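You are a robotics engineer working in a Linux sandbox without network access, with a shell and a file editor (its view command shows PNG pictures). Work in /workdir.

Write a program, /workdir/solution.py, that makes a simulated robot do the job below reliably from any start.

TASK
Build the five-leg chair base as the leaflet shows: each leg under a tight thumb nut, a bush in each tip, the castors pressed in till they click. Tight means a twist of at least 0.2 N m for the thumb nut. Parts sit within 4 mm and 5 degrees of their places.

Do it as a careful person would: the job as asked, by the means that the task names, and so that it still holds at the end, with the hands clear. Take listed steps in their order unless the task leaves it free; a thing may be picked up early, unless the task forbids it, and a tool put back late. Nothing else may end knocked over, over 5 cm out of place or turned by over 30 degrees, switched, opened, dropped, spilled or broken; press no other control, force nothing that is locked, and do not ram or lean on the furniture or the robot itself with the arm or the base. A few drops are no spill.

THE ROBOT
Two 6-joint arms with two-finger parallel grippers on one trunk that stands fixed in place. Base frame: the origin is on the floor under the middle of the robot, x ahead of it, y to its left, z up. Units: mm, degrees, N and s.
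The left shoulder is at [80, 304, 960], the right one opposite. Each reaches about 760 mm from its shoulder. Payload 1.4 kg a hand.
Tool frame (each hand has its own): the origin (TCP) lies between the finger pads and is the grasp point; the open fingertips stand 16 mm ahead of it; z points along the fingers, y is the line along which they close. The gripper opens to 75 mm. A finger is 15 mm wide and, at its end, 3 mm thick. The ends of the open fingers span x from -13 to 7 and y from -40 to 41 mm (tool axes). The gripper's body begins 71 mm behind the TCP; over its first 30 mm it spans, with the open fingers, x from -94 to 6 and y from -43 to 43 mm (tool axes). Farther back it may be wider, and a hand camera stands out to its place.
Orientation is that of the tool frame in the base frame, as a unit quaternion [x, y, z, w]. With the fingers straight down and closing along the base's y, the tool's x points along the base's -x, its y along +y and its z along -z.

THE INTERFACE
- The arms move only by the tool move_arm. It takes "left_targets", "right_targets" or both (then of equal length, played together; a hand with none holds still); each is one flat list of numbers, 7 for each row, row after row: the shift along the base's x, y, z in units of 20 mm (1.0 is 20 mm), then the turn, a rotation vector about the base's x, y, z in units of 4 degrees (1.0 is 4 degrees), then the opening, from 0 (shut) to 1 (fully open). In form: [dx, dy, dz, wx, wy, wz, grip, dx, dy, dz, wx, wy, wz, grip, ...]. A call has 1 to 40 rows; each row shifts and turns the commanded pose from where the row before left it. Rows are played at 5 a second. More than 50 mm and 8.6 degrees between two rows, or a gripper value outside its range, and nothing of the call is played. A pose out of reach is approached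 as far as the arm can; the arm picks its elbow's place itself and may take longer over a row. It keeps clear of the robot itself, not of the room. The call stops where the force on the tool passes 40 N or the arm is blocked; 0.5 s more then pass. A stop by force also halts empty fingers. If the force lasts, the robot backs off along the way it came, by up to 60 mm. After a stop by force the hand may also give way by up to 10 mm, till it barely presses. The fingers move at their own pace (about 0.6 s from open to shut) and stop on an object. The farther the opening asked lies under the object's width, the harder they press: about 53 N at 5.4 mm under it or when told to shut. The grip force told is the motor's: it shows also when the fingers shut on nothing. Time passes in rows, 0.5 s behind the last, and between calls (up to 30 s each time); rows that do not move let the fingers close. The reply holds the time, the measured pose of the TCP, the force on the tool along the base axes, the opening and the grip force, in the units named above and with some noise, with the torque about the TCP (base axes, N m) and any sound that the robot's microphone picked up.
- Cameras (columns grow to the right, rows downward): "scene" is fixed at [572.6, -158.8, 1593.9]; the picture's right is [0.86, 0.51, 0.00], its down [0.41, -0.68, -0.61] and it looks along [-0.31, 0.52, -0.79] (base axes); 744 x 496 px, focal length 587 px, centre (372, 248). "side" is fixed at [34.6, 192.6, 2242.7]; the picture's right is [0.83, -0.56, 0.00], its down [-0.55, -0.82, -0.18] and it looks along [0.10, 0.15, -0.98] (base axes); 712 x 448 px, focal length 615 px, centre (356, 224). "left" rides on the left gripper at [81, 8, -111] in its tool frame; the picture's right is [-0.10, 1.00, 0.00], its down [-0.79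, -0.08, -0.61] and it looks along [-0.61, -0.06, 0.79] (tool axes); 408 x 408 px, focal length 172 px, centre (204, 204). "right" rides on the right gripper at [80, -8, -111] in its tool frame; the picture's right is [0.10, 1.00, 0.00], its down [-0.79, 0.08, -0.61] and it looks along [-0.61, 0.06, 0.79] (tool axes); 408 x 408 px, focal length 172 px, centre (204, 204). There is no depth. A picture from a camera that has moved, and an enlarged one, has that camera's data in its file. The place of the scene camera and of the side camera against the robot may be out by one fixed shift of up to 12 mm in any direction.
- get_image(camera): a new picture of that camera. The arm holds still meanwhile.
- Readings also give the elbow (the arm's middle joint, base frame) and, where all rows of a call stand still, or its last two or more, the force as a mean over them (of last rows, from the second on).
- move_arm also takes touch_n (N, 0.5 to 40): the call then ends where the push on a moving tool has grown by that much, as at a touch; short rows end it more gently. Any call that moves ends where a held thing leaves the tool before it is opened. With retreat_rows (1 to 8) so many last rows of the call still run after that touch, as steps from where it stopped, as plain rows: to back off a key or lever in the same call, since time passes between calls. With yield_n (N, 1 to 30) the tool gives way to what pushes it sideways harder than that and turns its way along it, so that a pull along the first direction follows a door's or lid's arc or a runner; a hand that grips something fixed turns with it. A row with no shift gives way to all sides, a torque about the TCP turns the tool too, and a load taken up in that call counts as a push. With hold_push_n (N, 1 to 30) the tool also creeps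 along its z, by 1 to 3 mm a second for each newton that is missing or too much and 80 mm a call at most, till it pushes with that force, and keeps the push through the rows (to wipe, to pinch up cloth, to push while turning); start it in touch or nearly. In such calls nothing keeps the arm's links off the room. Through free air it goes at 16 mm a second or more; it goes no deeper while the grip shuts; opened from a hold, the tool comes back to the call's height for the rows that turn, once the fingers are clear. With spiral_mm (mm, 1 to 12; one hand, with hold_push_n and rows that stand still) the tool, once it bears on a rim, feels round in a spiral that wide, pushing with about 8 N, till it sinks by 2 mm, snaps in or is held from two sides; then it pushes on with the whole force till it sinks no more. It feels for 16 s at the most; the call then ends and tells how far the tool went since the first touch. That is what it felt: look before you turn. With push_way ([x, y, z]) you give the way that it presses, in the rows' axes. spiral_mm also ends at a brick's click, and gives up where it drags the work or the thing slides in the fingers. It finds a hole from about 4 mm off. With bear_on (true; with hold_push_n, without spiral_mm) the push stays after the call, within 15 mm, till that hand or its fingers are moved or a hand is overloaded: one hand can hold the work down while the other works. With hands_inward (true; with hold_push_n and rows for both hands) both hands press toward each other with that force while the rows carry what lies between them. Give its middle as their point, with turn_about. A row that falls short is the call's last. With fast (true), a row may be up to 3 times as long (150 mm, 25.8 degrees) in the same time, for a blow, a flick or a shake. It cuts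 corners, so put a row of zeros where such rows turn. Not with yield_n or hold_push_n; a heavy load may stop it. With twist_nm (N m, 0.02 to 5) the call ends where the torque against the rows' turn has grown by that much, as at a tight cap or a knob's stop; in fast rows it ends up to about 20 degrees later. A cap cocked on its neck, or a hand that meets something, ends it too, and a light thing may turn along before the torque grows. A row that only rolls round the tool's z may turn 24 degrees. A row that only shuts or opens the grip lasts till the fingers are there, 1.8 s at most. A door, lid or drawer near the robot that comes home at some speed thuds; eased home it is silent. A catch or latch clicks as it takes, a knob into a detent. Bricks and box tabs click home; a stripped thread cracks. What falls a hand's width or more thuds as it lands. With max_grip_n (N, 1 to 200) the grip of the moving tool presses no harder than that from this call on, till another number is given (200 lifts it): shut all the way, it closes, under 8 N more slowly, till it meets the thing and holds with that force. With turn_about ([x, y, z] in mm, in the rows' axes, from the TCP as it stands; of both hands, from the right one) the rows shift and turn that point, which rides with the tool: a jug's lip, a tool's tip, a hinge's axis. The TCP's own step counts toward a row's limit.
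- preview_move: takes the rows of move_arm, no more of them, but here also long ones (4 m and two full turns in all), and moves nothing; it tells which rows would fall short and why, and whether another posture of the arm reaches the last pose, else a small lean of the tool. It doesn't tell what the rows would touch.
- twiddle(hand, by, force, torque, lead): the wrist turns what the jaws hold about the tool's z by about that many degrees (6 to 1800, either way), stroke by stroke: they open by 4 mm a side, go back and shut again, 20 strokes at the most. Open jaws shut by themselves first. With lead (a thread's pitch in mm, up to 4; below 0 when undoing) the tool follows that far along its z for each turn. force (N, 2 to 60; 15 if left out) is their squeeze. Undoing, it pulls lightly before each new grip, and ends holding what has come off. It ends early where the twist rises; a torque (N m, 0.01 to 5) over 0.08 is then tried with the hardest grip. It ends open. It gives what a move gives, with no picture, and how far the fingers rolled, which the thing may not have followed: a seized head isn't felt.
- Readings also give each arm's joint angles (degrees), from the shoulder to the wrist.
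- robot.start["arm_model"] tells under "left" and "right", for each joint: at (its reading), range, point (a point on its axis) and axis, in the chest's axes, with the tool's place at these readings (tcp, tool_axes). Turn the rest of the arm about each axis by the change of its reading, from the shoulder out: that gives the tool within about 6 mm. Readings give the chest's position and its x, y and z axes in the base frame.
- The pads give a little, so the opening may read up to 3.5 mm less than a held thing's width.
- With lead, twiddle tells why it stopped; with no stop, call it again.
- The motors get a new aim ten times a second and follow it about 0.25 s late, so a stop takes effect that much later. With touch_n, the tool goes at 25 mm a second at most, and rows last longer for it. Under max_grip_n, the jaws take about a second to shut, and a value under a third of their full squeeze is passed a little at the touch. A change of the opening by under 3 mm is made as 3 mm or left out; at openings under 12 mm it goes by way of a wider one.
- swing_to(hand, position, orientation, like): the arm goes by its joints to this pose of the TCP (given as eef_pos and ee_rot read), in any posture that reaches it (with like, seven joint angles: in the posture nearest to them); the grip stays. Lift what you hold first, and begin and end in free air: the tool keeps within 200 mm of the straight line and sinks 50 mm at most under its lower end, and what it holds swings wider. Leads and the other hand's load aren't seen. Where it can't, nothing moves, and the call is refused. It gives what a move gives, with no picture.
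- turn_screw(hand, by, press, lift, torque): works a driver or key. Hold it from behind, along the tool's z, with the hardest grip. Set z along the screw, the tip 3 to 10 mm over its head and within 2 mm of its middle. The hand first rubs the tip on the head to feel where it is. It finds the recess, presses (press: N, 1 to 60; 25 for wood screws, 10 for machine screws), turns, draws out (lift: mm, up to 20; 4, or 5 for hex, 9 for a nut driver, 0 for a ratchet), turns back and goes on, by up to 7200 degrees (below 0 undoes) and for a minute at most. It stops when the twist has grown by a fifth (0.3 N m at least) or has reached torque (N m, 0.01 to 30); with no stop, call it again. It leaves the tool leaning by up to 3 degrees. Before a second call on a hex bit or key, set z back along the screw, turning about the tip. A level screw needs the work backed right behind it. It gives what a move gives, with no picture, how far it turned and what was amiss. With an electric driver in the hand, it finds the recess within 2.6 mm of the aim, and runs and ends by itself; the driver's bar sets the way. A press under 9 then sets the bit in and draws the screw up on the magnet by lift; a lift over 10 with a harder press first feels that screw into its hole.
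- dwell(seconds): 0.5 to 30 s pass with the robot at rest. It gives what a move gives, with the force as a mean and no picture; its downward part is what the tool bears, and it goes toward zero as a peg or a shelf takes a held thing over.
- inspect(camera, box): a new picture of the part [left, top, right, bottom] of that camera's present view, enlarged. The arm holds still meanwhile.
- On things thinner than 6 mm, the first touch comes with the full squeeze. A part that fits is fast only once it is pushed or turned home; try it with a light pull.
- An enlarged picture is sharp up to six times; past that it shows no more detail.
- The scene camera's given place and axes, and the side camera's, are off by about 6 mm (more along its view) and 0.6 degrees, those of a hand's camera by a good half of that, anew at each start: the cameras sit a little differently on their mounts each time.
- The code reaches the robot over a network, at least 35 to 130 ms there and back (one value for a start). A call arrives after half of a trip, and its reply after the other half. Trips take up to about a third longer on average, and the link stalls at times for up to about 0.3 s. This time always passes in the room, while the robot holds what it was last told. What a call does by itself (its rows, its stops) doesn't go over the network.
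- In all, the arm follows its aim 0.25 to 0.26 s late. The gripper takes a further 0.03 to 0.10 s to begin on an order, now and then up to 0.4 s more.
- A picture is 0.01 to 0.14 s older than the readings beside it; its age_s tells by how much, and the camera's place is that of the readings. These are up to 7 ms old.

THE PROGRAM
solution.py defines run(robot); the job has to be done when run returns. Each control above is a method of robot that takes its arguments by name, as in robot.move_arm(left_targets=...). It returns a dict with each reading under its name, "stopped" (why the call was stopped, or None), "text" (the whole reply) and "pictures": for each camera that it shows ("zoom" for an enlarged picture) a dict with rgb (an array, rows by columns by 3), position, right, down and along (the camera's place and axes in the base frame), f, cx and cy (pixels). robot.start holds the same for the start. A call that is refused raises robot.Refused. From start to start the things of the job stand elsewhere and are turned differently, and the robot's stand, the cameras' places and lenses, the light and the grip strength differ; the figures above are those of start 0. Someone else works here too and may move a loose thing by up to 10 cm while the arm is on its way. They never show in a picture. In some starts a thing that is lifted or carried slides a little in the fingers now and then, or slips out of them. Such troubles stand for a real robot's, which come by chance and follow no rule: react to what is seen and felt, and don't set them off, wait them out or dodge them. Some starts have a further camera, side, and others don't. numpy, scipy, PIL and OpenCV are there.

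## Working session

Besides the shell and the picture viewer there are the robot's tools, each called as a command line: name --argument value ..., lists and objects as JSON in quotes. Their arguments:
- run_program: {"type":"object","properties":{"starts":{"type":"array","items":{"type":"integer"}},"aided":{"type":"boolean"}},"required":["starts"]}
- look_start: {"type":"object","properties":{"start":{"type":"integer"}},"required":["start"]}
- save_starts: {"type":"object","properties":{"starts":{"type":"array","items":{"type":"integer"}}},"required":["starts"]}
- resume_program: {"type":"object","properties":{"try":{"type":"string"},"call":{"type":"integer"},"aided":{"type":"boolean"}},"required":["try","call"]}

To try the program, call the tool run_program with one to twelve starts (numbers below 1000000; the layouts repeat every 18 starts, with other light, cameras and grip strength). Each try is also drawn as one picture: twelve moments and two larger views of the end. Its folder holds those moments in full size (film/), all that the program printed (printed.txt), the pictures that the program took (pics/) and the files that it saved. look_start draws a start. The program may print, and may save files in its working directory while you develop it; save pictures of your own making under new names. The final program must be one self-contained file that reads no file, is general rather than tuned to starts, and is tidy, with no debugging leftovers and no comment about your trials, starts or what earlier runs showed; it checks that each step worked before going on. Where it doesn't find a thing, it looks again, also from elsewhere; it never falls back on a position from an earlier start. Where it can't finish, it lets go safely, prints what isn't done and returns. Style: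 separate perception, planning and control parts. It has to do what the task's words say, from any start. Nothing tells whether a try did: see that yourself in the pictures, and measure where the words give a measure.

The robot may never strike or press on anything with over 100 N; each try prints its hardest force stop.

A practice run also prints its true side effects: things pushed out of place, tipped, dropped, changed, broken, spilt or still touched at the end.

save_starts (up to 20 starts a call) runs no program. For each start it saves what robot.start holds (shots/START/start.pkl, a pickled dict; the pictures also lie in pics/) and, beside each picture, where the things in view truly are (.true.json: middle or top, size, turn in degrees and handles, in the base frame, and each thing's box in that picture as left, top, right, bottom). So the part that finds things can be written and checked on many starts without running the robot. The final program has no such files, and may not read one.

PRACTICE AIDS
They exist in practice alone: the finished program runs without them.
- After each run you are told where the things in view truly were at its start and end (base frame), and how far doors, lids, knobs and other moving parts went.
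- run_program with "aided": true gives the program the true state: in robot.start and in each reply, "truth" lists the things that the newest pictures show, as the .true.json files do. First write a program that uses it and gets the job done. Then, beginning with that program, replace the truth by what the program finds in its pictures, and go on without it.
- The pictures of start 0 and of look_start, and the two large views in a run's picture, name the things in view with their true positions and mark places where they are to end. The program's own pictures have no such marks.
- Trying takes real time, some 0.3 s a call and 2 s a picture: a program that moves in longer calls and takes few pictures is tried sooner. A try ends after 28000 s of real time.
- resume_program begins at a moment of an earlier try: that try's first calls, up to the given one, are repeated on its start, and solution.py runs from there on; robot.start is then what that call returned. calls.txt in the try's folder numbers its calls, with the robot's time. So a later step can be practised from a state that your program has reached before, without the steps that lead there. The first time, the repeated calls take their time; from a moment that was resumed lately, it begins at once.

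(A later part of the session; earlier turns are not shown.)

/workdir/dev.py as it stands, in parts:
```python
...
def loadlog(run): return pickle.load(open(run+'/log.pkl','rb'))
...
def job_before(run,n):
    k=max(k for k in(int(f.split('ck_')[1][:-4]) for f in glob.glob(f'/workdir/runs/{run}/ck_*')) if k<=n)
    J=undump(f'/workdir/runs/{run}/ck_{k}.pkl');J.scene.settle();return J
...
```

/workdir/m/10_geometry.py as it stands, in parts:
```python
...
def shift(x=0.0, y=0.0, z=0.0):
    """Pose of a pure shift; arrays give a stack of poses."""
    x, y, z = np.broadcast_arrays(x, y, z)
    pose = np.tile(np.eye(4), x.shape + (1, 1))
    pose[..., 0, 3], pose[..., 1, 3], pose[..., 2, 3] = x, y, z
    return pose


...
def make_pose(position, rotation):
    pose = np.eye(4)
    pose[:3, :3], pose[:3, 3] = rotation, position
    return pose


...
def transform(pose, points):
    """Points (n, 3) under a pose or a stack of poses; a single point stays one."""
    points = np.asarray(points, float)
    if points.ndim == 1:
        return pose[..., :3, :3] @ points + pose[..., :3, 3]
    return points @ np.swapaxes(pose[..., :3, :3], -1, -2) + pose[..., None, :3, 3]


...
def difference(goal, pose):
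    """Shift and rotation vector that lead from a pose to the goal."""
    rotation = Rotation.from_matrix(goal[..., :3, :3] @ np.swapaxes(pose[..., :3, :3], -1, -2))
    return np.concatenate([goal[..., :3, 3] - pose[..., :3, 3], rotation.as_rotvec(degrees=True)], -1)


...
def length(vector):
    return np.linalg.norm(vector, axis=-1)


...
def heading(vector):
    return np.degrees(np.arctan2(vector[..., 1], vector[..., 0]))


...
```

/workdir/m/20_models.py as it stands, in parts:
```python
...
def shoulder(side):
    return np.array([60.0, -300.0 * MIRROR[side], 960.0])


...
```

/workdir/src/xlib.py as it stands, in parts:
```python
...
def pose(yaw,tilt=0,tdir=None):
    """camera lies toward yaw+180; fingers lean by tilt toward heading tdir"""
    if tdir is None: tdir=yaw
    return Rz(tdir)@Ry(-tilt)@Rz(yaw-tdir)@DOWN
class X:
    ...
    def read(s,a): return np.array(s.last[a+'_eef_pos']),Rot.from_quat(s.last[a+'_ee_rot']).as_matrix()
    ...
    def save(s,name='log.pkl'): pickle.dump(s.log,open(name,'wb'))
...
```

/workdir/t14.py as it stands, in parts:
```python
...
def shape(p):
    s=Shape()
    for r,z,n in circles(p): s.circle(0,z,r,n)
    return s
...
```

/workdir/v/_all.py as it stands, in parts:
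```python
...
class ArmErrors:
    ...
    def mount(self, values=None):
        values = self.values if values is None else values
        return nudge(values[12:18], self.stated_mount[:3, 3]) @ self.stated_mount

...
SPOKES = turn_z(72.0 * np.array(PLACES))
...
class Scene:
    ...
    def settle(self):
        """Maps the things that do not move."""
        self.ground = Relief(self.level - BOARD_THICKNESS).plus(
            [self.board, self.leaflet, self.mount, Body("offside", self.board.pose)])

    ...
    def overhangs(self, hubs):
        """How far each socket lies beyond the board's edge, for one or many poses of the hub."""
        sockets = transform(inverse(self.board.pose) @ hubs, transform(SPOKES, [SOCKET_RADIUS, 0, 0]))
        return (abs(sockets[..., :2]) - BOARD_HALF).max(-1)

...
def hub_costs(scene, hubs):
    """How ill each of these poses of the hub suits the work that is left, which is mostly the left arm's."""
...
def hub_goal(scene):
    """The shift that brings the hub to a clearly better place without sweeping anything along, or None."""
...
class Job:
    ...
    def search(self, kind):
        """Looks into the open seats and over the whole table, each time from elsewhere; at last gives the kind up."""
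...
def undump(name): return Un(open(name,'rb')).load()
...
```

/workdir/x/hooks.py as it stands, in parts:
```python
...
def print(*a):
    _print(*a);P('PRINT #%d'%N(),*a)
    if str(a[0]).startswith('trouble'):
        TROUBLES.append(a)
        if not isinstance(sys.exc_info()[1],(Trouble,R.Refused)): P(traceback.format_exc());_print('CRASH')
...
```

```bash
cd /workdir; for d in runs/034_* runs/041_* runs/043_* runs/044_*; do echo $d $(ls -l --time-style=+%d.%H:%M $d/ck_*.pkl $d/log.pkl | sort -k6 | sed -n '1p;$p' | awk '{print $6}') $(tail -1 $d/out.txt); done; tail -1 runs/050_start57/out.txt; nproc; free -g | head -2
```

```text
runs/034_start36 28.22:38 28.23:05 END t1182 cpu113
runs/034_start37 28.22:38 28.23:12 END t1755 cpu259
runs/034_start39 28.22:38 28.23:15 END t1605 cpu136
runs/034_start40 28.22:39 28.22:54 END t1041 cpu131
runs/034_start42 28.22:38 28.23:20 END t1938 cpu177
runs/034_start49 28.22:38 28.23:10 END t1666 cpu226
runs/034_start51 28.22:39 28.23:10 END t1719 cpu186
runs/034_start52 28.22:38 28.23:30 END t2321 cpu230
runs/041_start41 29.00:49 29.01:05 END t927 cpu101
runs/041_start48 29.00:49 29.01:18 END t1307 cpu685
runs/043_start41 29.01:54 29.01:58 END t574 cpu28
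runs/044_start57 29.02:07 29.03:32 END t2944 cpu206
runs/044_start59 29.02:07 29.03:33 END t3167 cpu223
runs/044_start60 29.02:07 29.03:39 END t3154 cpu976
runs/044_start61 29.02:07 29.03:49 END t3644 cpu1002
runs/044_start64 29.02:08 29.03:30 END t3124 cpu290
runs/044_start68 29.02:07 29.03:40 END t3408 cpu871
END t3458 cpu568
2
               total        used        free      shared  buff/cache   available
Mem:               3           0           2           0           0           3
```

```bash
cd /workdir; cat > t45.py <<'EOF'
from dev import *
import re
run=sys.argv[1];L=loadlog('runs/'+run);out=open(f'runs/{run}/out.txt').read().split('\n')
np.set_printoptions(precision=1,suppress=True,linewidth=250)
last=None
for i,l in enumerate(out):
    if l.startswith('MOVE Pick castor') or l.startswith('  dest'):
        m=re.search(r' ([lr]) t(\d+) J5(\S+) J6(\S+) el(\d+)',l)
        if m: last=m
    if l.startswith('  sink #'): n0=int(re.search(r'#(\d+)',l)[1])
    if l.startswith('  press'):
        s={'l':'left','r':'right'}[last[1]];print(last[0],'#',n0)
        def st(r): return np.delete(r[s+'_joint angles'],2),make_pose(r[s+'_eef_pos'],Rotation.from_quat(r[s+'_ee_rot']).as_matrix())
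        q0,T0=st(L[n0][2]);n=n0+1
        while L[n][0] in('move_arm','swing_to') and L[n][2][s+'_grip_width']<52:
            r=L[n][2];q,T=st(r);ax=transform(T,[-1.5,0,8])-transform(T0,[-1.5,0,8]);d=difference(T,T0)
            if abs(r[s+'_contact_force'][2])>6 or r['stopped']: print('   F',np.array(r[s+'_contact_force']).round().astype(int),'M',np.array(r[s+'_moment']),'dq',q-q0,'pinch',ax,'rot',d[3:],'SNAP'*('snap' in r['text']),r.get(s+'_mean force','') if r['stopped'] else '')
            n+=1
        
EOF
python t45.py 050_start57
```

```text
 l t0 J5-1 J6-34 el72 # 959
   F [-3  2  9] M [ 0.2 -0.1  0.1] dq [  2.5  -5.5   9.7  -4.   -1.1 -29.5] pinch [-10.5  -1.3  -1.4] rot [ -0.9  -0.7 -32. ]  
   F [ 0  1 16] M [ 0.2 -0.2  0. ] dq [  2.5  -5.2   9.7  -4.4  -2.  -29.6] pinch [-11.3  -3.2  -4.2] rot [ -1.7  -0.4 -32.1]  
   F [-1  1 24] M [ 0.3 -0.2  0. ] dq [  2.6  -5.    9.8  -4.7  -2.4 -29.5] pinch [-12.6  -5.   -6.3] rot [ -2.1  -0.1 -32.1]  
 r t10 J5-6 J6-28 el60 # 1000
   F [ 3  3 10] M [ 0.1 -0.   0. ] dq [0.  0.1 0.1 0.  0.1 0. ] pinch [-0.9 -0.8 -1.3] rot [-0.3  0.2  0.1]  
   F [ 3  5 19] M [ 0.  -0.1 -0. ] dq [ 0.   0.2  0.7  0.1  0.6 -0.1] pinch [-2.2 -4.3 -4.8] rot [-1.1  0.3  0. ]  
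 l t0 J5-2 J6-62 el82 # 1038
   F [ 2 -2 12] M [ 0.2 -0.   0. ] dq [ 0.  -0.9  1.6 -1.2 -0.7 -1.9] pinch [-1.5  0.1 -0.9] rot [-0.9 -0.  -1.9]  
   F [ 3 -4 18] M [ 0.2 -0.1  0.1] dq [ 0.  -0.7  1.9 -1.8 -1.6 -1.9] pinch [-2.8 -3.  -3.4] rot [-1.7  0.5 -2. ]  
   F [ 0  1 24] M [ 0.3 -0.1  0. ] dq [ 0.1 -0.5  2.1 -2.1 -2.  -1.8] pinch [-4.7 -3.9 -5.9] rot [-1.9  0.8 -2. ]  
 l t20 J5-22 J6+98 el100 # 1078
   F [ 2 -2 10] M [-0.   0.   0.1] dq [0.  0.1 0.1 0.1 0.4 0. ] pinch [-0.5  1.4 -2. ] rot [ 0.5  0.1 -0. ]  
   F [ 0  0 16] M [ 0.2 -0.1  0. ] dq [ 0.2  0.4  0.4 -0.2  0.4  0.1] pinch [-2.4  1.1 -4.7] rot [ 0.6  0.4 -0.1]  
   F [-2  1 23] M [-0.1 -0.6  0.2] dq [ 0.   0.6  0.7  0.   0.5 -0.2] pinch [-4.4  3.4 -7.5] rot [ 1.   0.8 -0.2] SNAP 
 l t11 J5+10 J6+85 el109 # 1135
   F [ 0 -1  9] M [-0.1 -0.1 -0. ] dq [ 0.   0.1  0.1 -0.1  0.3  0. ] pinch [-1.1  0.7 -0.9] rot [0.3 0.2 0. ]  
   F [-2 -1 15] M [-0.1 -0.1  0. ] dq [ 0.   0.4  0.1 -0.2  1.   0. ] pinch [-2.3  2.6 -2.9] rot [0.8 0.7 0. ]  
   F [ 0 -1 23] M [-0.2 -0.1  0. ] dq [-0.1  0.5  0.5 -0.5  1.4  0. ] pinch [-4.5  2.9 -5.7] rot [1.  1.2 0.1]  
 l t1 J5-2 J6+79 el107 # 1173
   F [ 3  2 12] M [-0.2  0.  -0.1] dq [-0.1  0.1  0.1  0.   0.3 -0.1] pinch [-1.   1.2 -0.9] rot [0.2 0.3 0.3]  
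   F [ 2  0 16] M [-0.3  0.1 -0. ] dq [-0.1  0.3  0.2 -0.2  1.2  0. ] pinch [-2.4  3.5 -3.6] rot [1.  0.8 0.3]  
 l t0 J5-1 J6-87 el109 # 1210
   F [-2 -1 10] M [-0.1  0.1  0. ] dq [-0.1  0.1  0.   0.1 -0.1  0. ] pinch [-0.9 -0.5 -1.1] rot [-0.2  0.3 -0. ]  
   F [ 1  0 15] M [-0.1  0.2  0.1] dq [-0.1  0.5  0.1  0.   0.3 -0.2] pinch [-2.   0.8 -3.4] rot [ 0.   0.7 -0. ]  
   F [ 0  0 23] M [-0.1 -0.   0. ] dq [-0.1  0.7  0.5 -0.2  0.6 -0.1] pinch [-4.6  0.4 -6. ] rot [ 0.3  1.4 -0. ]  
   F [ 4  2 28] M [-0.1 -0.1  0. ] dq [-0.1  1.4  0.7 -0.4  0.8 -0.1] pinch [ -6.9   0.8 -10.5] rot [ 0.2  2.1 -0.1]  
 l t20 J5+19 J6+90 el109 # 1249
   F [-1 -1  9] M [-0.1  0.   0. ] dq [0.2 0.1 0.1 0.1 0.1 0.1] pinch [-0.8 -1.1 -0.6] rot [-0.1  0.3 -0.1]  
   F [ 1  0 16] M [-0.1  0.2  0. ] dq [0.  0.5 0.1 0.  0.7 0. ] pinch [-2.7  1.7 -3. ] rot [ 0.5  0.9 -0. ]  
   F [ 2  0 24] M [-0.  0.  0.] dq [ 0.1  0.7  0.7 -0.3  1.1  0. ] pinch [-5.5  0.8 -6. ] rot [ 0.6  1.5 -0.1]  
   F [ 2  0 28] M [ 0.  -0.1  0. ] dq [ 0.2  1.5  0.8 -0.3  1.5  0.1] pinch [ -7.8   1.3 -10.7] rot [ 0.7  2.4 -0.1]  
 l t30 J5+27 J6-71 el106 # 1289
   F [ 2  0 10] M [0.1 0.1 0. ] dq [ 0.   0.2  0.  -0.1 -0.4  0. ] pinch [-0.1 -1.3 -1.2] rot [-0.5  0.1  0.1]  
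   F [ 2  1 16] M [-0.   0.1  0.1] dq [ 0.   0.3  0.1 -0.3 -0.6 -0.3] pinch [-0.5 -1.4 -2.9] rot [-0.8  0.3  0. ]  
   F [-1  2 24] M [-0.2 -0.   0.1] dq [-0.1  0.7  0.2 -0.6 -0.7 -0.3] pinch [-1.1 -0.8 -5.7] rot [-0.8  0.4  0.1]  
   F [-2  1 28] M [ 0.1 -0.2 -0.1] dq [ 0.   1.4  0.3 -0.5 -1.  -0.2] pinch [ -3.6  -2.8 -10. ] rot [-1.1  1.2  0. ] SNAP 
 l t30 J5+15 J6+30 el62 # 1348
   F [ 2  1 11] M [-0.   0.1 -0. ] dq [ 0.   0.1  0.2 -0.1  0.   0. ] pinch [-1.1 -0.6 -2.5] rot [-0.   0.4  0. ]  
   F [ 2  0 17] M [ 0.  0. -0.] dq [ 0.   0.5  0.3 -0.2  0.1  0. ] pinch [-2.1 -0.1 -6.3] rot [0.1 0.7 0.1]  
   F [2 0 5] M [ 0.1 -0.1  0. ] dq [ 0.   0.   0.5 -0.5  0.2  0.1] pinch [-0.8 -0.1 -2.4] rot [0.2 0.1 0.3] SNAP [2.17, 0.19, 24.11]
 l t30 J5-3 J6-3 el55 # 1403
   F [ 2 -2  8] M [ 0.   0.1 -0. ] dq [ -0.8   1.2  -1.8   2.4  -7.7 -14.1] pinch [-3.9 -3.8 -3.8] rot [  0.6   0.1 -15.2]  
   F [ 4 -1 18] M [ 0.1 -0.1 -0. ] dq [ -0.9   1.3  -1.    1.9  -8.  -13.9] pinch [-5.6 -3.8 -8.1] rot [  0.3   0.5 -15.1] SNAP 
 l t10 J5-3 J6+13 el119 # 1678
   F [-3  0  9] M [0.  0.1 0. ] dq [ 0.1  0.1  0.  -0.4  0.2  0.1] pinch [ 1.2  0.1 -1. ] rot [ 0.  -0.2  0. ]  
   F [-1  0 15] M [ 0.1 -0.1  0. ] dq [ 0.1  0.5  0.1 -0.5  0.1  0. ] pinch [-0.3  0.2 -2.6] rot [ 0.1  0.2 -0. ]  
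   F [ 1 -1 18] M [ 0.2  0.1 -0. ] dq [ 0.   1.3  0.9 -1.3 -0.1  0.1] pinch [-3.6  0.2 -8. ] rot [-0.   0.9 -0. ]  
   F [-1  0 25] M [ 0.1 -0.1 -0. ] dq [ 0.1  1.6  0.9 -1.4 -0.1  0. ] pinch [-4.5 -0.1 -9.8] rot [ 0.1  1.2 -0. ]  
   F [ 1  0 32] M [ 0.2 -0.1 -0. ] dq [ 0.2  1.8  1.1 -1.5 -0.1  0. ] pinch [ -5.7   0.  -10.7] rot [ 0.1  1.4 -0.3]  
   F [2 0 9] M [0.1 0.  0. ] dq [ 0.1  1.6  0.6 -0.6 -0.3 -0.1] pinch [-5.6  0.1 -7.4] rot [-0.2  1.7 -0.2]  [0.94, -0.68, 37.79]
   F [3 0 8] M [ 0.1 -0.  -0. ] dq [ 0.   1.1  0.6 -0.5 -0.3 -0.3] pinch [-4.8  0.1 -5.8] rot [-0.2  1.3 -0.2]  
   F [1 1 8] M [ 0. -0. -0.] dq [ 0.2  0.8  0.1  0.3 -0.3 -0.3] pinch [-4.6 -0.6 -2. ] rot [-0.2  1.4 -0.3]  [2.13, 0.3, 42.6]
 l t0 J5-1 J6+13 el129 # 1725
   F [ 3  0 10] M [ 0.  -0.1 -0. ] dq [ 0.1  0.1  0.1 -0.1  0.1  0. ] pinch [-0.4 -0.  -0.4] rot [-0.   0.1 -0. ]  
   F [ 0 -1 15] M [ 0.1 -0.1  0. ] dq [-0.1  0.4  0.4  0.   0.   0. ] pinch [-3.   0.7 -2.5] rot [0.1 0.7 0.1]  
   F [ 2 -1 17] M [ 0.2 -0.  -0.1] dq [-0.1  1.1  1.1 -0.7 -0.2  0. ] pinch [-6.4  1.1 -7.3] rot [-0.   1.5  0.1]  
```

```bash
cd /workdir; grep -n "^hub\|^survey" runs/050_start57/out.txt | head -4 | cut -c1-400; grep "^hub" runs/050_start57/out.txt | tail -1; cat > t46.py <<'EOF'
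from dev import *
for n in (115,134,1483):
    J=undump(f'runs/050_start57/ck_{n}.pkl');S=J.scene;S.settle()
    foot=transform(S.mount.pose,shoulder('left'))
    print(n,'hub',S.hub.position,heading(S.hub.pose[:3,0]),'board',S.board.position,'foot',foot,'goal',hub_goal(S))
    print(' sockets',length((transform(S.hub.pose,transform(SPOKES,[188,0,0]))-foot)[:,:2]),'over',S.overhangs(S.hub.pose),hub_costs(S,S.hub.pose[None]))
J=undump(f'runs/050_start57/ck_115.pkl');S=J.scene;S.settle()
xs=np.arange(-60,13,6.);print('   ',xs)
for y in np.arange(-60,100,12.): print(y,hub_costs(S,shift(xs,y)@S.hub.pose).round())
EOF
python t46.py; grep -n "def mount_shape" -A14 m/20_models.py
```

```text
1:survey #115 8 missing [0, 0, 0, 0] weak []
4:hub [-54.0 42.0 0.0] [-55.2 42.2 0.0 0.0 0.0 1.3] 0,1/499,802 16,-6/499,803 15,-8/497,803 14,-9/490,803 14,-8/482,803 14,-8/472,803 15,-8/462,803 13,-9/452,803 14,-8/443,803 1,-2/444,803 2,-1/444,802
63:survey #265 1 missing [0, 0, 0, 0] weak []
299:survey #992 1 missing [0, 0, 0, 0] weak []
hub [18.0 0.0 0.0] [41.5 4.3 -0.0 0.0 0.0 0.2] 2,-0/319,795 15,-2/321,796 14,-2/322,796 18,-5/323,796 21,-6/324,796 21,-7/324,796 21,-8/325,796 26,-7/326,796 21,-9/365,797 2,0/360,795 0,0/360,795
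115 hub [507.15 204.14 747.89] 108.17111440248412 board [494.26 204.34 747.89] foot [ 66.39 300.89 959.56] goal [-54.  42.   0.]
 sockets [390.81 270.85 472.09 628.2  592.7 ] over [-160.09  -29.89 -159.51  -40.19  -39.83] [167.46]
134 hub [451.9  246.32 747.89] 109.4797888422841 board [494.26 204.34 747.89] foot [ 66.39 300.89 959.56] goal None
 sockets [345.34 206.32 406.69 563.91 538.04] over [-100.96   25.12 -108.55  -92.75  -97.45] [1.82]
1483 hub [450.99 240.96 747.89] 108.88295988612595 board [494.26 204.34 747.89] foot [ 66.39 300.89 959.56] goal [18.  0.  0.]
 sockets [344.57 206.41 407.22 564.   537.58] over [-101.88   26.09 -105.74  -94.82  -97.21] [13.09]
    [-60. -54. -48. -42. -36. -30. -24. -18. -12.  -6.   0.   6.  12.]
-60.0 [ 42.  52.  62.  74.  91. 108. 130. 153. 178. 206. 234. 263. 291.]
-48.0 [ 32.  42.  52.  62.  78.  95. 117. 140. 163. 188. 216. 245. 273.]
-36.0 [ 23.  33.  43.  53.  67.  84. 105. 128. 151. 174. 200. 228. 257.]
-24.0 [ 19.  24.  34.  44.  56.  73.  93. 116. 140. 163. 186. 213. 242.]
-12.0 [ 14.  19.  26.  36.  47.  62.  83. 106. 130. 153. 176. 200. 228.]
0.0 [  9.  14.  19.  28.  40.  53.  74.  97. 121. 144. 167. 191. 215.]
12.0 [  5.  10.  15.  21.  32.  44.  66.  89. 113. 136. 160. 183. 207.]
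24.0 [  3.   6.  11.  16.  26.  37.  59.  82. 106. 129. 153. 176. 200.]
36.0 [  5.   2.   7.  12.  19.  31.  53.  76. 100. 124. 147. 171. 194.]
48.0 [  9.   2.   4.   9.  14.  26.  48.  71.  95. 119. 142. 166. 190.]
60.0 [ 11.   4.   1.   5.  11.  23.  44.  68.  91. 115. 139. 162. 186.]
72.0 [ 13.   6.   1.   2.   8.  20.  41.  65.  89. 112. 136. 160. 184.]
84.0 [ 14.   7.   1.   0.   6.  18.  39.  63.  87. 111. 134. 158. 182.]
96.0 [ 15.   8.   1.   0.   5.  17.  39.  63.  86. 110. 134. 158. 181.]
218:def mount_shape():
219-    """The robot's own plate, mast and shoulders (base frame)."""
220-    shape = Shape()
221-    shape.block((-72, 170), (-432, 432), (815, 883))
222-    shape.rod(-45, (883, 1500), 35)
223-    for y in (-300, 300):
224-        shape.frame = shift(y=y)
225-        shape.rod(60, (883, 1200), 55)
226-    return shape
227-
228-
229-def offside_shape():
230-    """The table beyond the legs' end of the board, which is not surveyed (board's frame)."""
231-    shape = Shape()
232-    shape.block((-300, 300), (BOARD_HALF[1] + 25, 900), (0, 55))
```

```bash
cd /workdir; ls runs/050_start57/o16[5-9]* runs/050_start57/o148* runs/050_start57/o17* | tr '\n' ' '; cat > im.py <<'EOF'
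import sys,glob,numpy as np
from PIL import Image
run=sys.argv[1];ims=[]
for n in sys.argv[2:]:
    f=sorted(glob.glob(f'/workdir/runs/{run}*/o{n.zfill(4) if n.isdigit() else n}*.jpg'))[-1];ims.append(np.array(Image.open(f).convert('RGB')))
w=max(i.shape[1] for i in ims)
Image.fromarray(np.vstack([np.pad(i,((0,0),(0,w-i.shape[1]),(0,0))) for i in ims])).save('/workdir/v/a.png')
EOF
python im.py 050 1454_seat 1665_seat 1708
```

```text
runs/050_start57/o1483_occ.jpg runs/050_start57/o1488_obs.jpg runs/050_start57/o1652_obs.jpg runs/050_start57/o1655_obs.jpg runs/050_start57/o1660_held.jpg runs/050_start57/o1665_held.jpg runs/050_start57/o1665_seat.jpg runs/050_start57/o1669_held.jpg runs/050_start57/o1669_seat.jpg runs/050_start57/o1673_held.jpg runs/050_start57/o1676_held.jpg runs/050_start57/o1695_occ.jpg runs/050_start57/o1705_occ.jpg runs/050_start57/o1708_occ.jpg runs/050_start57/o1714_obs.jpg runs/050_start57/o1717_obs.jpg runs/050_start57/o1734_occ.jpg runs/050_start57/o1744_occ.jpg runs/050_start57/o1747_occ.jpg runs/050_start57/o1753_obs.jpg runs/050_start57/o1756_obs.jpg 
```

View /workdir/v/a.png

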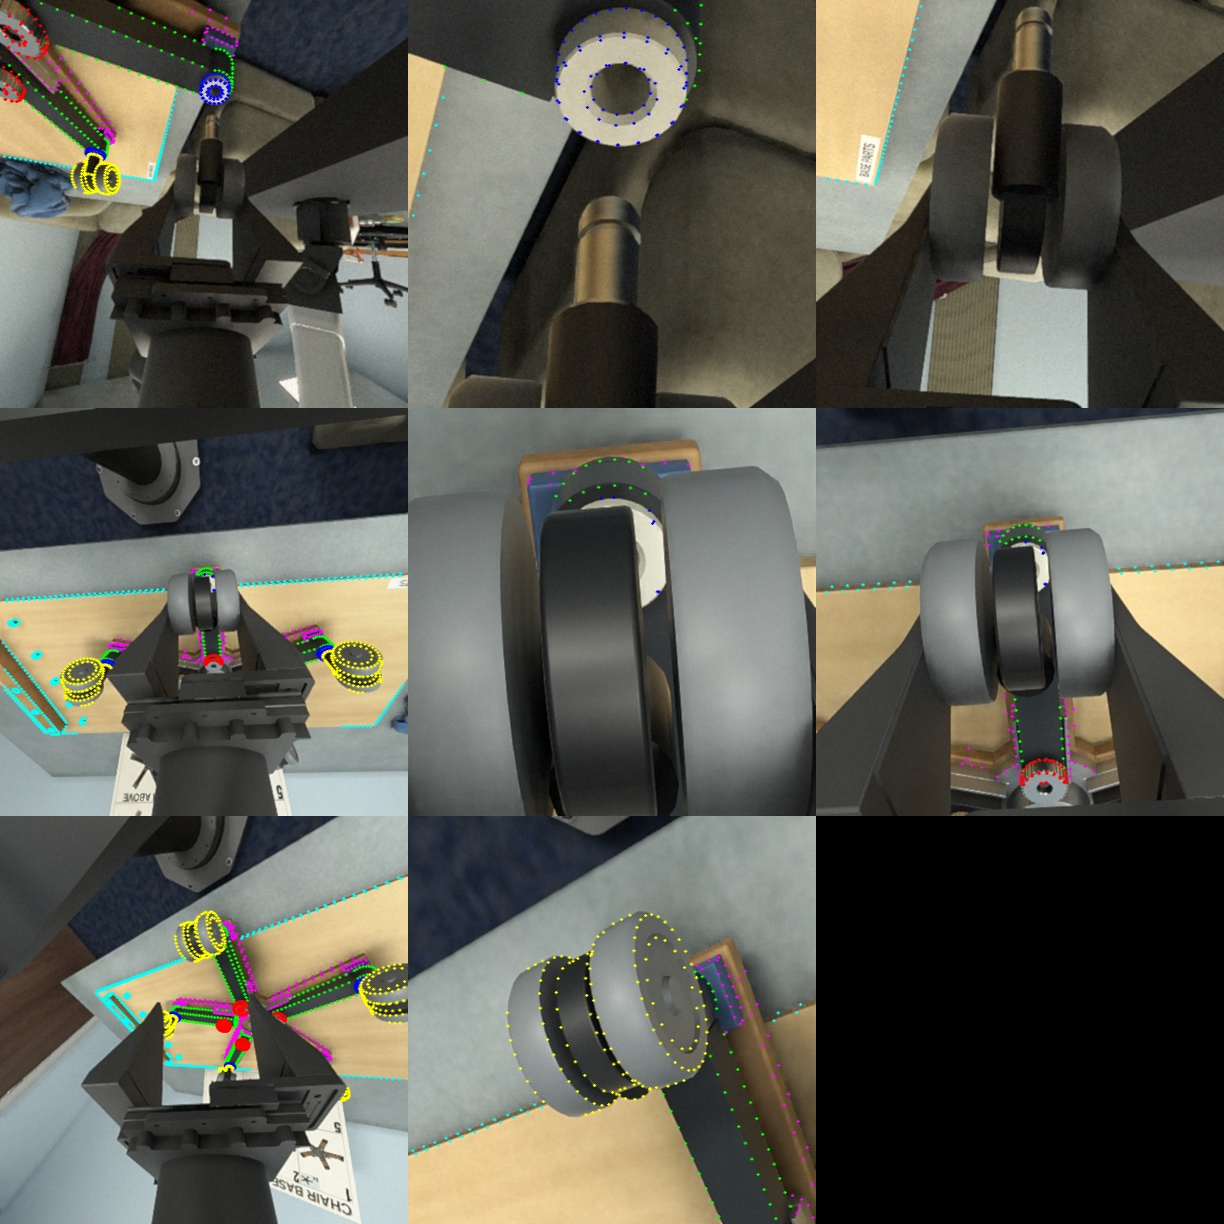

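```bash
cd /workdir; cat > t47.py <<'EOF'
from dev import *
import re
for d in sorted(glob.glob('runs/0[345]*_start*')):
    if not os.path.exists(d+'/out.txt') or '  press' not in open(d+'/out.txt').read(): continue
    run=d[5:];out=open(d+'/out.txt').read().split('\n')
    for i,l in enumerate(out):
        if l.startswith('  press'):
            occ=next((x for x in out[i:i+6] if 'occupant' in x),None)
            if not occ: continue
            n=int(re.search(r'#(\d+)',occ)[1]);pl=int(occ.split()[3])
            try: J=job_before(run,n);S=J.scene
            except Exception as e: continue
            snap=any('snap' in x for x in out[max(i-4,0):i]);foot=transform(S.mount.pose,shoulder('left'))
            r=length((transform(S.hub.pose@SPOKES[pl],[188,0,0])-foot)[:2])
            print(run,pl,'over %.0f r%.0f'%(S.overhangs(S.hub.pose)[pl],r),'SNAP' if snap else '----',' '.join(x for x in l.split(']')[1].split())[:110],occ.split('[')[1].split()[2])
EOF
python t47.py | awk '$4>-15'
```

```text
034_start36 1 over -7 r549 SNAP 6/847.5 10/844.9 10/842.9 12/842.4 17/841.3 1.1
034_start39 0 over 8 r228 ---- 7/844.0 10/843.7 15/843.0 17/841.8 19/841.4 22/840.5 24/839.9 26/839.4 28/839.4 30/837.0 3.0
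034_start39 0 over 8 r227 ---- 11/846.7 17/844.8 16/844.8 20/844.6 22/842.8 22/840.5 2.9
034_start39 0 over 8 r228 ---- 10/843.1 9/843.2 13/842.8 16/841.3 19/840.8 23/840.3 25/839.5 26/838.6 3.1
034_start42 3 over 7 r223 SNAP 5/843.8 10/843.1 13/842.8 16/841.8 19/841.1 20/841.1 2.1
044_start59 1 over 13 r229 SNAP 9/845.2 15/843.1 23/843.2 -1/844.1 1.2
044_start60 2 over 2 r226 ---- 9/838.8 14/837.0 21/835.7 27/834.0 32/831.2 38/827.1 6/828.8 0/829.9 6/822.9 2/824.2 -0/833.6 2.1
044_start60 2 over 2 r226 ---- 10/842.4 15/840.7 23/839.5 28/836.2 34/835.0 7/837.5 2/839.0 4/831.3 2/832.0 4/825.4 2/826.6 -0/835.6 2.1
044_start60 2 over 2 r226 SNAP 10/840.7 11/840.4 10/840.4 10/840.3 10/840.3 8/840.2 4/839.7 0/830.8 -1/830.6 -0.0
044_start68 3 over -6 r229 ---- 9/843.8 13/841.5 19/839.7 26/837.0 32/834.1 39/832.7 10/838.0 2/840.7 6/833.5 3/835.8 -0/839.7 2.2
044_start68 3 over -6 r229 ---- 9/844.4 15/842.2 21/840.7 26/838.3 32/835.2 37/831.9 9/836.3 3/838.6 6/829.7 1/832.0 -0/838.5 2.6
044_start68 3 over -6 r229 SNAP 10/849.3 16/846.2 17/844.9 17/844.6 17/844.6 14/846.2 11/847.1 3/845.2 -1/845.3 1.1
050_start57 1 over 24 r246 ---- 9/838.7 15/837.1 18/831.7 25/829.9 32/829.0 9/832.3 4/838.5 8/833.9 4/838.5 8/837.7 3/838.9 -0/841.1 2.2
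050_start57 1 over 25 r245 ---- 10/843.4 15/841.3 17/836.5 0/844.2 1.9
```

```bash
cd /workdir; ls; wc -l m/*; ls runs | tail -20; free -m; nproc
```

```text
build.py
cmd.py
cs.py
dev.py
devrun.py
e1.py
e2.py
e3.py
ed.py
exp1.py
exp2.py
exp3.py
exp4.py
fit1.pkl
fit1.py
fit2.pkl
fit2.py
fit3.py
fit4.py
fit5.py
fit6.py
im.py
jl.py
kinfit.py
last.sh
m
m_033
m_034
m_044
mon.sh
mont.py
p1.py
p2.py
pics
plot.py
rt.py
runs
shots
show.py
solution.py
src
st.py
start0
t1.py
t10.py
t11.py
t12.py
t13.py
t14.py
t15.py
t16.py
t17.py
t18.py
t19.py
t2.py
t20.py
t21.py
t22.py
t23.py
t24.py
t25.py
t26.py
t27.py
t28.py
t29.py
t3.py
t30.py
t31.py
t32.py
t33.py
t34.py
t35.py
t36.py
t37.py
t38.py
t39.py
t4.py
t40.py
t41.py
t42.py
t43.py
t44.py
t45.py
t46.py
t47.py
t5.py
t6.py
t7.py
t8.py
t9.py
tab.py
tr.py
v
x
    20 m/00_head.py
   104 m/10_geometry.py
   402 m/20_models.py
    68 m/25_errors.py
   344 m/30_vision.py
    64 m/35_search.py
   304 m/40_parts.py
   145 m/45_scene.py
    88 m/50_space.py
   419 m/55_grasps.py
   227 m/60_control.py
   309 m/70_looking.py
   349 m/75_skills.py
   150 m/80_job.py
  2993 total
038_start49
038_start52
039_start52
040_start37
041_start41
041_start48
042_start41
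043_start41
044_start57
044_start59
044_start60
044_start61
044_start64
044_start68
045_start68
046_start68
047_start68
048_start68
049_start68
050_start57
               total        used        free      shared  buff/cache   available
Mem:            3984         357        3394          13         462        3626
Swap:              0           0           0
2
```

```bash
cd /workdir; cat m/75_skills.py
```

```text
# =============================================================================
# Control: handling loose things
# =============================================================================

FULL_GRIP, LIGHT_GRIP = 200, 14     # N


class Handler:
    """Picks parts up, puts them down and slides things; each step is checked, and a failed one raises Trouble."""

    def __init__(self, shop):
        self.shop, self.scene = shop, shop.scene

    def _approach(self, move):
        """Looks at the part from over the move's first tool pose; returns how it lies off the plan, if not by much."""
        arm, part, planned = move.arm, move.part, move.part.pose
        tips = transform(move.tools[0], finger_points(move.opening))[:, 2].min()
        self.shop.travel(arm, raised(arm.errors, move.tools[0], part.points()[:, 2].max() - tips + 16), move.opening)
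        place = self.scene.place_under(part.kind, part.pose)
        if place is not None:
            self.shop.watch_seat(arm, part.kind, place)
        elif not self.shop.recheck(arm, part):
            raise Trouble(f"the {part.kind} is not where it was")
        offset = difference(part.pose, planned)
        return part.pose @ inverse(planned) if length(offset[:3]) < 6 and length(offset[3:]) < 8 else None

    def grasp(self, pick):
        """Shuts the fingers on a part and returns guesses at its hold; none if the pick must be planned anew."""
        arm, part, motion = pick.arm, pick.part, self._approach(pick)
        if motion is None:
            return []
        arm.lower(motion @ pick.tools[0], pick.pinch)
        arm.set_grip(0, max_grip_n=FULL_GRIP)
        if not -5 < arm.width - pick.width < 8:
            raise Trouble(f"the fingers missed the {part.kind}")
        as_it_lay = inverse(arm.tool) @ part.pose @ pick.twin
        slip = difference(as_it_lay @ inverse(pick.hold) @ shift(*pick.pinch), shift(*pick.pinch))
        squared = nudge(slip * [1, 0, 1, 0, 1, 0], pick.pinch) @ pick.hold
        self.scene.loose.remove(part)
        arm.load, arm.hold = part, squared
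        return [squared, shift(y=-slip[1]) @ as_it_lay]

    def pick_up(self, arm, guesses):
        """Lifts the part that has been grasped, unless it is caught, and measures its hold."""
        part, before = arm.load, arm.tool[2, 3]
        arm.lift(36, 5)
        if arm.tool[2, 3] < before + 23:
            self.scene.loose.append(part)
            arm.release(12, 30)
            raise Trouble(f"the {part.kind} does not come up")
        self.shop.measure_hold(arm, guesses=guesses)

    def put_down(self, arm, pose):
        part, hold = arm.load, arm.hold
        self.shop.travel(arm, shift(z=16) @ pose @ inverse(hold))
        self.shop.register(arm, self.shop.measure_hold(arm, 0.0)[:1])
        if has_slid(hold, arm.hold):
            pose = self._way_down(arm)
            self.shop.travel(arm, shift(z=16) @ pose @ inverse(arm.hold))
        arm.lower(pose @ inverse(arm.hold), transform(arm.hold, MIDDLES[part.kind]))
        part.pose = arm.load_pose
        self.scene.loose.append(part)
        arm.release(16, 40)
        if not self.shop.recheck(arm, part):
            raise Trouble(f"the {part.kind} did not stay where it was put")

    def get_clear(self, arm):
        """Takes the hand up from wherever it is, and puts down what it carries."""
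        arm.anchor()
        if arm.load:
            arm.set_grip(0, max_grip_n=FULL_GRIP)
            arm.load = arm.load if arm.width > 5 else None
        if not arm.load:
            arm.set_grip(arm.width + 12)
        arm.lift(max(self.scene.level + 110 - arm.tool[2, 3], 30))
        if arm.load:
            self.shop.measure_hold(arm, 0.0)
            self.put_down(arm, self._way_down(arm))

    def _way_down(self, arm):
        return Planner(self.scene, [arm], arm.load.kind, [], True).destination(arm)[1]

    def drag(self, drag):
        """Bears lightly on the far rim of a part with the shut fingers and pulls it along."""
        arm, part, motion = drag.arm, drag.part, self._approach(drag)
        if motion is None:
            return
        start = shift(*transform(motion, middle(part)) - middle(part)) @ drag.tools[0]
        way, tip = drag.tools[-1, :3, 3] - drag.tools[0, :3, 3], FINGERTIP * UP
        arm.approach(shift(z=6) @ start, tip)
        arm.approach(start, tip, touching=True)
        arm.go_on()
        arm.go(arm.line(shift(*way) @ arm.tool, 3), force=1.0 * unit(way) - drag.weight * UP)
        part.pose = shift(*way) @ part.pose
        arm.lift(30)
        if not self.shop.recheck(arm, part):
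            raise Trouble(f"the {part.kind} did not follow the fingers")

    def shift_hub(self, arm, way):
        """Slides the hub with its jig, pulling no harder than it takes."""
        scene, shop, pinch = self.scene, self.shop, 12 * UP
        tool, width = hub_grasp(scene, arm, way)
        shop.travel(arm, shift(z=35) @ tool, width + 11)
        before = scene.hub.pose
        shop.observe(arm, {scene.hub: sliding(3, 1)}, [(transform(tool, pinch), 60)])
        arm.lower(scene.hub.pose @ inverse(before) @ tool, pinch)
        arm.set_grip(0, max_grip_n=FULL_GRIP)
        start, force = arm.tool, 4.0
        for _ in range(30):
            rest = (start[:3, 3] + way - arm.tool[:3, 3]) * [1, 1, 0]
            if rest @ unit(way) < 5 or arm.width < width - 9:
                break
            aim = shift(*way - rest + 8 * unit(rest)) @ start
            if arm.push(aim, force * unit(rest) + min(force, 10) * UP, transform(aim, pinch)):
                break
            if length((start[:3, 3] + way - arm.tool[:3, 3])[:2]) > length(rest) - 3:
                force += 2
        arm.set_grip(0, 2)
        scene.carry(shift(*(arm.tool[:3, 3] - start[:3, 3]) * [1, 1, 0]))
        arm.release(11, 60)
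        shop.relocate_hub(arm)


# =============================================================================
# Control: fitting the parts
# =============================================================================

# How far past the rim a part must have sunk to count as in, and the height from which it needs no more stirring.
WELL_IN = {"leg": 7.0, "nut": 2.4, "bush": 6.0, "castor": 7.5}
DEEP = {"leg": 7.5, "bush": 9.0, "castor": 9.0}


class Feeler:
    """The odds that the way in lies so far beside where it seems to be, given the pecks that have missed."""

    SPOTS = np.c_[(*grid(*[np.arange(-7, 7.1, 0.5)] * 2), np.zeros(29 ** 2))]

    def __init__(self, sight):
        along, across, _ = transform(turn_z(-heading(sight)), self.SPOTS).T
        self.odds = (1 + (along / 1.8) ** 2 + (across / 1.2) ** 2) ** -2

    def _catches(self, places):
        return np.exp(-(length(self.SPOTS[:, :2] - places[..., None, :2]) / 1.7) ** 2)

    def aim(self):
        return self.SPOTS[(self._catches(self.SPOTS) @ self.odds).argmax()]

    def missed(self, place):
        self.odds = self.odds * (1 - 0.85 * self._catches(place))


class Seating:
    """Brings the part in an arm's fingers home at a place; pose is that of its seat, turned to suit the hand."""

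    PECKS = 14
    PRESSES = (12, 20, 28, 36, 44)      # N
    SHOVES = (54, 64, 76)               # N; these end in a stop by force, so they have to be quick

    def __init__(self, shop, arm, place, pose):
        self.shop, self.scene, self.arm, self.place = shop, shop.scene, arm, place
        self.kind, self.first_hold, self.aside = arm.load.kind, arm.hold, np.zeros(3)
        turn = heading((inverse(self.scene.seat(self.kind, place)) @ pose)[:3, 0])
        self.twin, self.entered = turn_z(turn * (self.kind != "leg")), False

    @property
    def tip(self):
        """The part's tip in the tool frame."""
        return transform(self.arm.hold, TIPS[self.kind])

    def offset(self):
        return self.scene.offset(self.kind, self.place, self.arm.load_pose)

    def goal(self, height):
        """The tool's pose with the part at that height over its seat."""
        seat = self.scene.seat(self.kind, self.place)
        return shift(*self.aside + height * UP) @ seat @ self.twin @ inverse(self.arm.hold)

    def enter(self):
        """Feels for the way in with light pecks, first where the camera has it and then round about."""
        arm, kind = self.arm, self.kind
        self.shop.travel(arm, self.goal(ENTRY[kind] + HOVER[kind] + 21), rest=0)
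        feeler = Feeler(transform(arm.tool, self.tip) - (arm.tool @ arm.errors.mount())[:3, 3])
        for number in range(self.PECKS):
            if number % 2 == 0 or kind == "castor":
                self._line_up()
            landing = self._touch_down(feeler.aim())
            if self._gives_way():
                self.entered = True
                return
            feeler.missed(landing)
        raise Trouble(f"the {kind} does not find its way in")

    def _line_up(self):
        """Holds the part over its stud or hole and measures both, again if they were not where expected."""
        arm, kind, self.aside = self.arm, self.kind, np.zeros(3)
        height = ENTRY[kind] + HOVER[kind]
        for _ in range(3):
            arm.approach(self.goal(height), self.tip)
            self.shop.watch_seat(arm, kind, self.place)
            if has_slid(self.first_hold, arm.hold) and not (kind == "castor" and self._is_free(self.goal(0))):
                raise Trouble(f"the {kind} has slid in the fingers")
            off = difference(arm.tool, self.goal(height))
            if length(self.offset()[:2]) < 4 and abs(off[2]) < 5 and length(off[3:]) < 3.5:
                return

    def _is_free(self, tools):
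        return np.isfinite(pose_costs(self.arm, tools, self.arm.width, self.scene.relief()))

    def _touch_down(self, aside):
        """Brings the tip down to the rim, that far beside the middle; returns where it has truly come."""
        if self.kind != "castor":
            self.aside = aside
            return aside + self.arm.approach(self.goal(ENTRY[self.kind] - 2), self.tip, touching=True)
        # A stem that meets the rim swings away from the axle, so it had better land on the axle's side.
        self.aside = aside + 0.7 * self.arm.load_pose[:3, 0] * [1, 1, 0]
        return aside + self.arm.lower(self.goal(CASTOR_STEM + 2), self.tip, 1.2)

    def _gives_way(self):
        """Goes on down as long as the part follows, and tells whether that takes it well in."""
        arm, rim, now = self.arm, ENTRY[self.kind], self.offset()[2]
        while True:
            arm.go_on()
            if self.kind == "castor" and self.offset()[2] < rim - 2:
                self.shop.measure_hold(arm, 0.0)
                if angle_between(arm.load_pose[:3, 2], UP) > 7 or length(self.offset()[:2]) > 6:
                    return False
            before, now = now, self.offset()[2]
            if now < rim - WELL_IN[self.kind]:
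                return True
            if now > before - 1.5:
                return False

    def _sink(self, height, force, stirs):
        """Pushes the part gently down to that height, stirring harder each time it catches; returns its height."""
        catches, now = 0, self.offset()[2]
        while now > height and catches <= stirs:
            stir, wiggle = catches * (2.0 if self.kind == "leg" else 1.2), min(1.2 + 0.8 * catches, 3)
            self.arm.push(self.goal(max(now - 5, -1)), -(force + catches) * UP, transform(self.arm.tool, self.tip),
                          stir, wiggle)
            before, now = now, self.offset()[2]
            if now > before - 1:
                catches += 1 if now > DEEP[self.kind] else stirs + 1
        return now

    def finish(self):
        """Brings home a part that has found its way in, lets go and checks it; it is never lifted out again."""
        arm, kind, key = self.arm, self.kind, (self.kind, self.place)
        arm.load, self.aside, whole = None, np.clip(self.offset(), -3, 3) * [1, 1, 0], True
        if kind == "nut":
            Screwing(self.scene, arm, self.place).run(np.clip(self.offset()[2], 0, 9))
            self.scene.fast.add(key)
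        elif kind == "castor":
            self._sink(0.5, 3, 3)
            steep = angle_between(arm.tool[:3, 2], -UP) < PRESSING_TILT + 3
            whole = (steep or not self.entered) and (self._swivel() or key in self.scene.askew)
            if whole and (key in self.scene.fast or self._press()):
                self.scene.fast.add(key)
        else:
            self._swivel()
            self._sink(0.5, 3, 3)
        arm.release(12, 50 if kind == "castor" else 30)
        if not self.shop.examine(arm, kind, self.place) or (whole and key not in self.scene.fitted):
            raise Trouble(f"the {kind} does not sit at its place")

    def _swivel(self):
        """Turns the part about its tip toward the heading that it is to have, and tells whether it got there."""
        arm = self.arm
        turn = -self.scene.swing(self.kind, self.place, arm.load_pose)
        if abs(turn) < 1.5:
            return True
        angles = np.linspace(0, turn, int(abs(turn) / 5) + 2)[1:]
        tools = about_upright(transform(arm.tool, self.tip), angles) @ arm.tool
        free = np.logical_and.accumulate(self._is_free(tools))
        if free.any():
            arm.go(arm.joints_for(tools[free]))
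        return free.all()

    def _press(self):
        """Presses a castor in ever harder till it clicks, and tells whether it did."""
        arm = self.arm
        ease, lead = arm.joints + arm.BIAS, arm.lead(-UP, arm.load_pose[:3, 3])
        arm.clicked = False
        for force in self.PRESSES + self.SHOVES:
            forces = [force] * 3 if force in self.PRESSES else [30] * 4 + [force] * 3
            arm.send(ease + np.outer(forces, lead), fast=force in self.SHOVES)
            if arm.clicked or length(self.offset()[:2]) > 7:
                break
        arm.send([ease] * 3)
        return arm.clicked


class Screwing:
    """Runs a nut down its stud with a light grip, which slips when it bears, and tightens it with a hard one."""

    TIGHT = 0.5             # N m as the motors read it, which leaves room for their friction
    PITCH = 1.25
    GRASP_HEIGHT = 20.0     # of the TCP over the nut's foot

    def __init__(self, scene, arm, place):
        self.arm, self.seat = arm, scene.seat("nut", place)[:3, 3]

    def run(self, height):
        twists = []
        self.arm.set_grip(0, max_grip_n=LIGHT_GRIP)
        while height > -1.5:
            try:
                height -= self._stroke(2.0 * (not twists))
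            except Trouble:         # the fingers slide round a nut that bears, which may end the stroke
                break
            twists.append(self.arm.moment[2])
            if len(twists) > 2 and height < 3.5 and twists[-1] > np.median(twists[:-1]) + 0.09:
                break
            self._regrip(max(height, 0), STROKE, LIGHT_GRIP)
        self._tighten()

    def _stroke(self, sink):
        """Turns the nut down as far as the wrist goes, and returns by how much it should have sunk."""
        arm, start = self.arm, self.arm.tool
        angle = STROKE + hand_roll(arm.side, start)
        travel, shares = angle / 360 * self.PITCH, np.linspace(0, 1, int(abs(angle) / 8) + 2)[1:]
        tools = shift(z=-(travel + sink) * shares) @ about_upright(self.seat, -angle * shares) @ start
        arm.go(arm.joints_for(tools), force=np.zeros(3))
        return travel

    def _regrip(self, height, roll, grip):
        """Opens the fingers, rolls the hand back and takes the nut anew, with its foot at that height."""
        arm = self.arm
        arm.set_grip(38, 2)
        now = hand_roll(arm.side, arm.tool)
        rolls = heading(self.seat - shoulder(arm.side)) + np.linspace(now, roll, int(abs(roll - now) / 8) + 2)[1:]
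        place = shift(*self.seat + (height + self.GRASP_HEIGHT) * UP)
        arm.go(arm.joints_for(place @ turn_z(rolls) @ FINGERS_DOWN @ shift(-Grasps.PAD_MIDDLE)))
        arm.set_grip(0, max_grip_n=grip)
        if not 20 < arm.width < 30:
            raise Trouble("the fingers missed the nut on its stud")

    def _tighten(self):
        arm = self.arm
        for _ in range(8):
            self._regrip(0, 30, FULL_GRIP)
            for lead in itertools.chain((3, 5, 7, 8, 9), itertools.repeat(10, 10)):
                arm.send([arm.joints_for(about_upright(self.seat, -lead) @ arm.tool) + arm.BIAS] * 4)
                if arm.moment[2] > self.TIGHT and lead >= 7:
                    return
                if hand_roll(arm.side, arm.tool) < -60:
                    break
        raise Trouble("the nut does not get tight")
```

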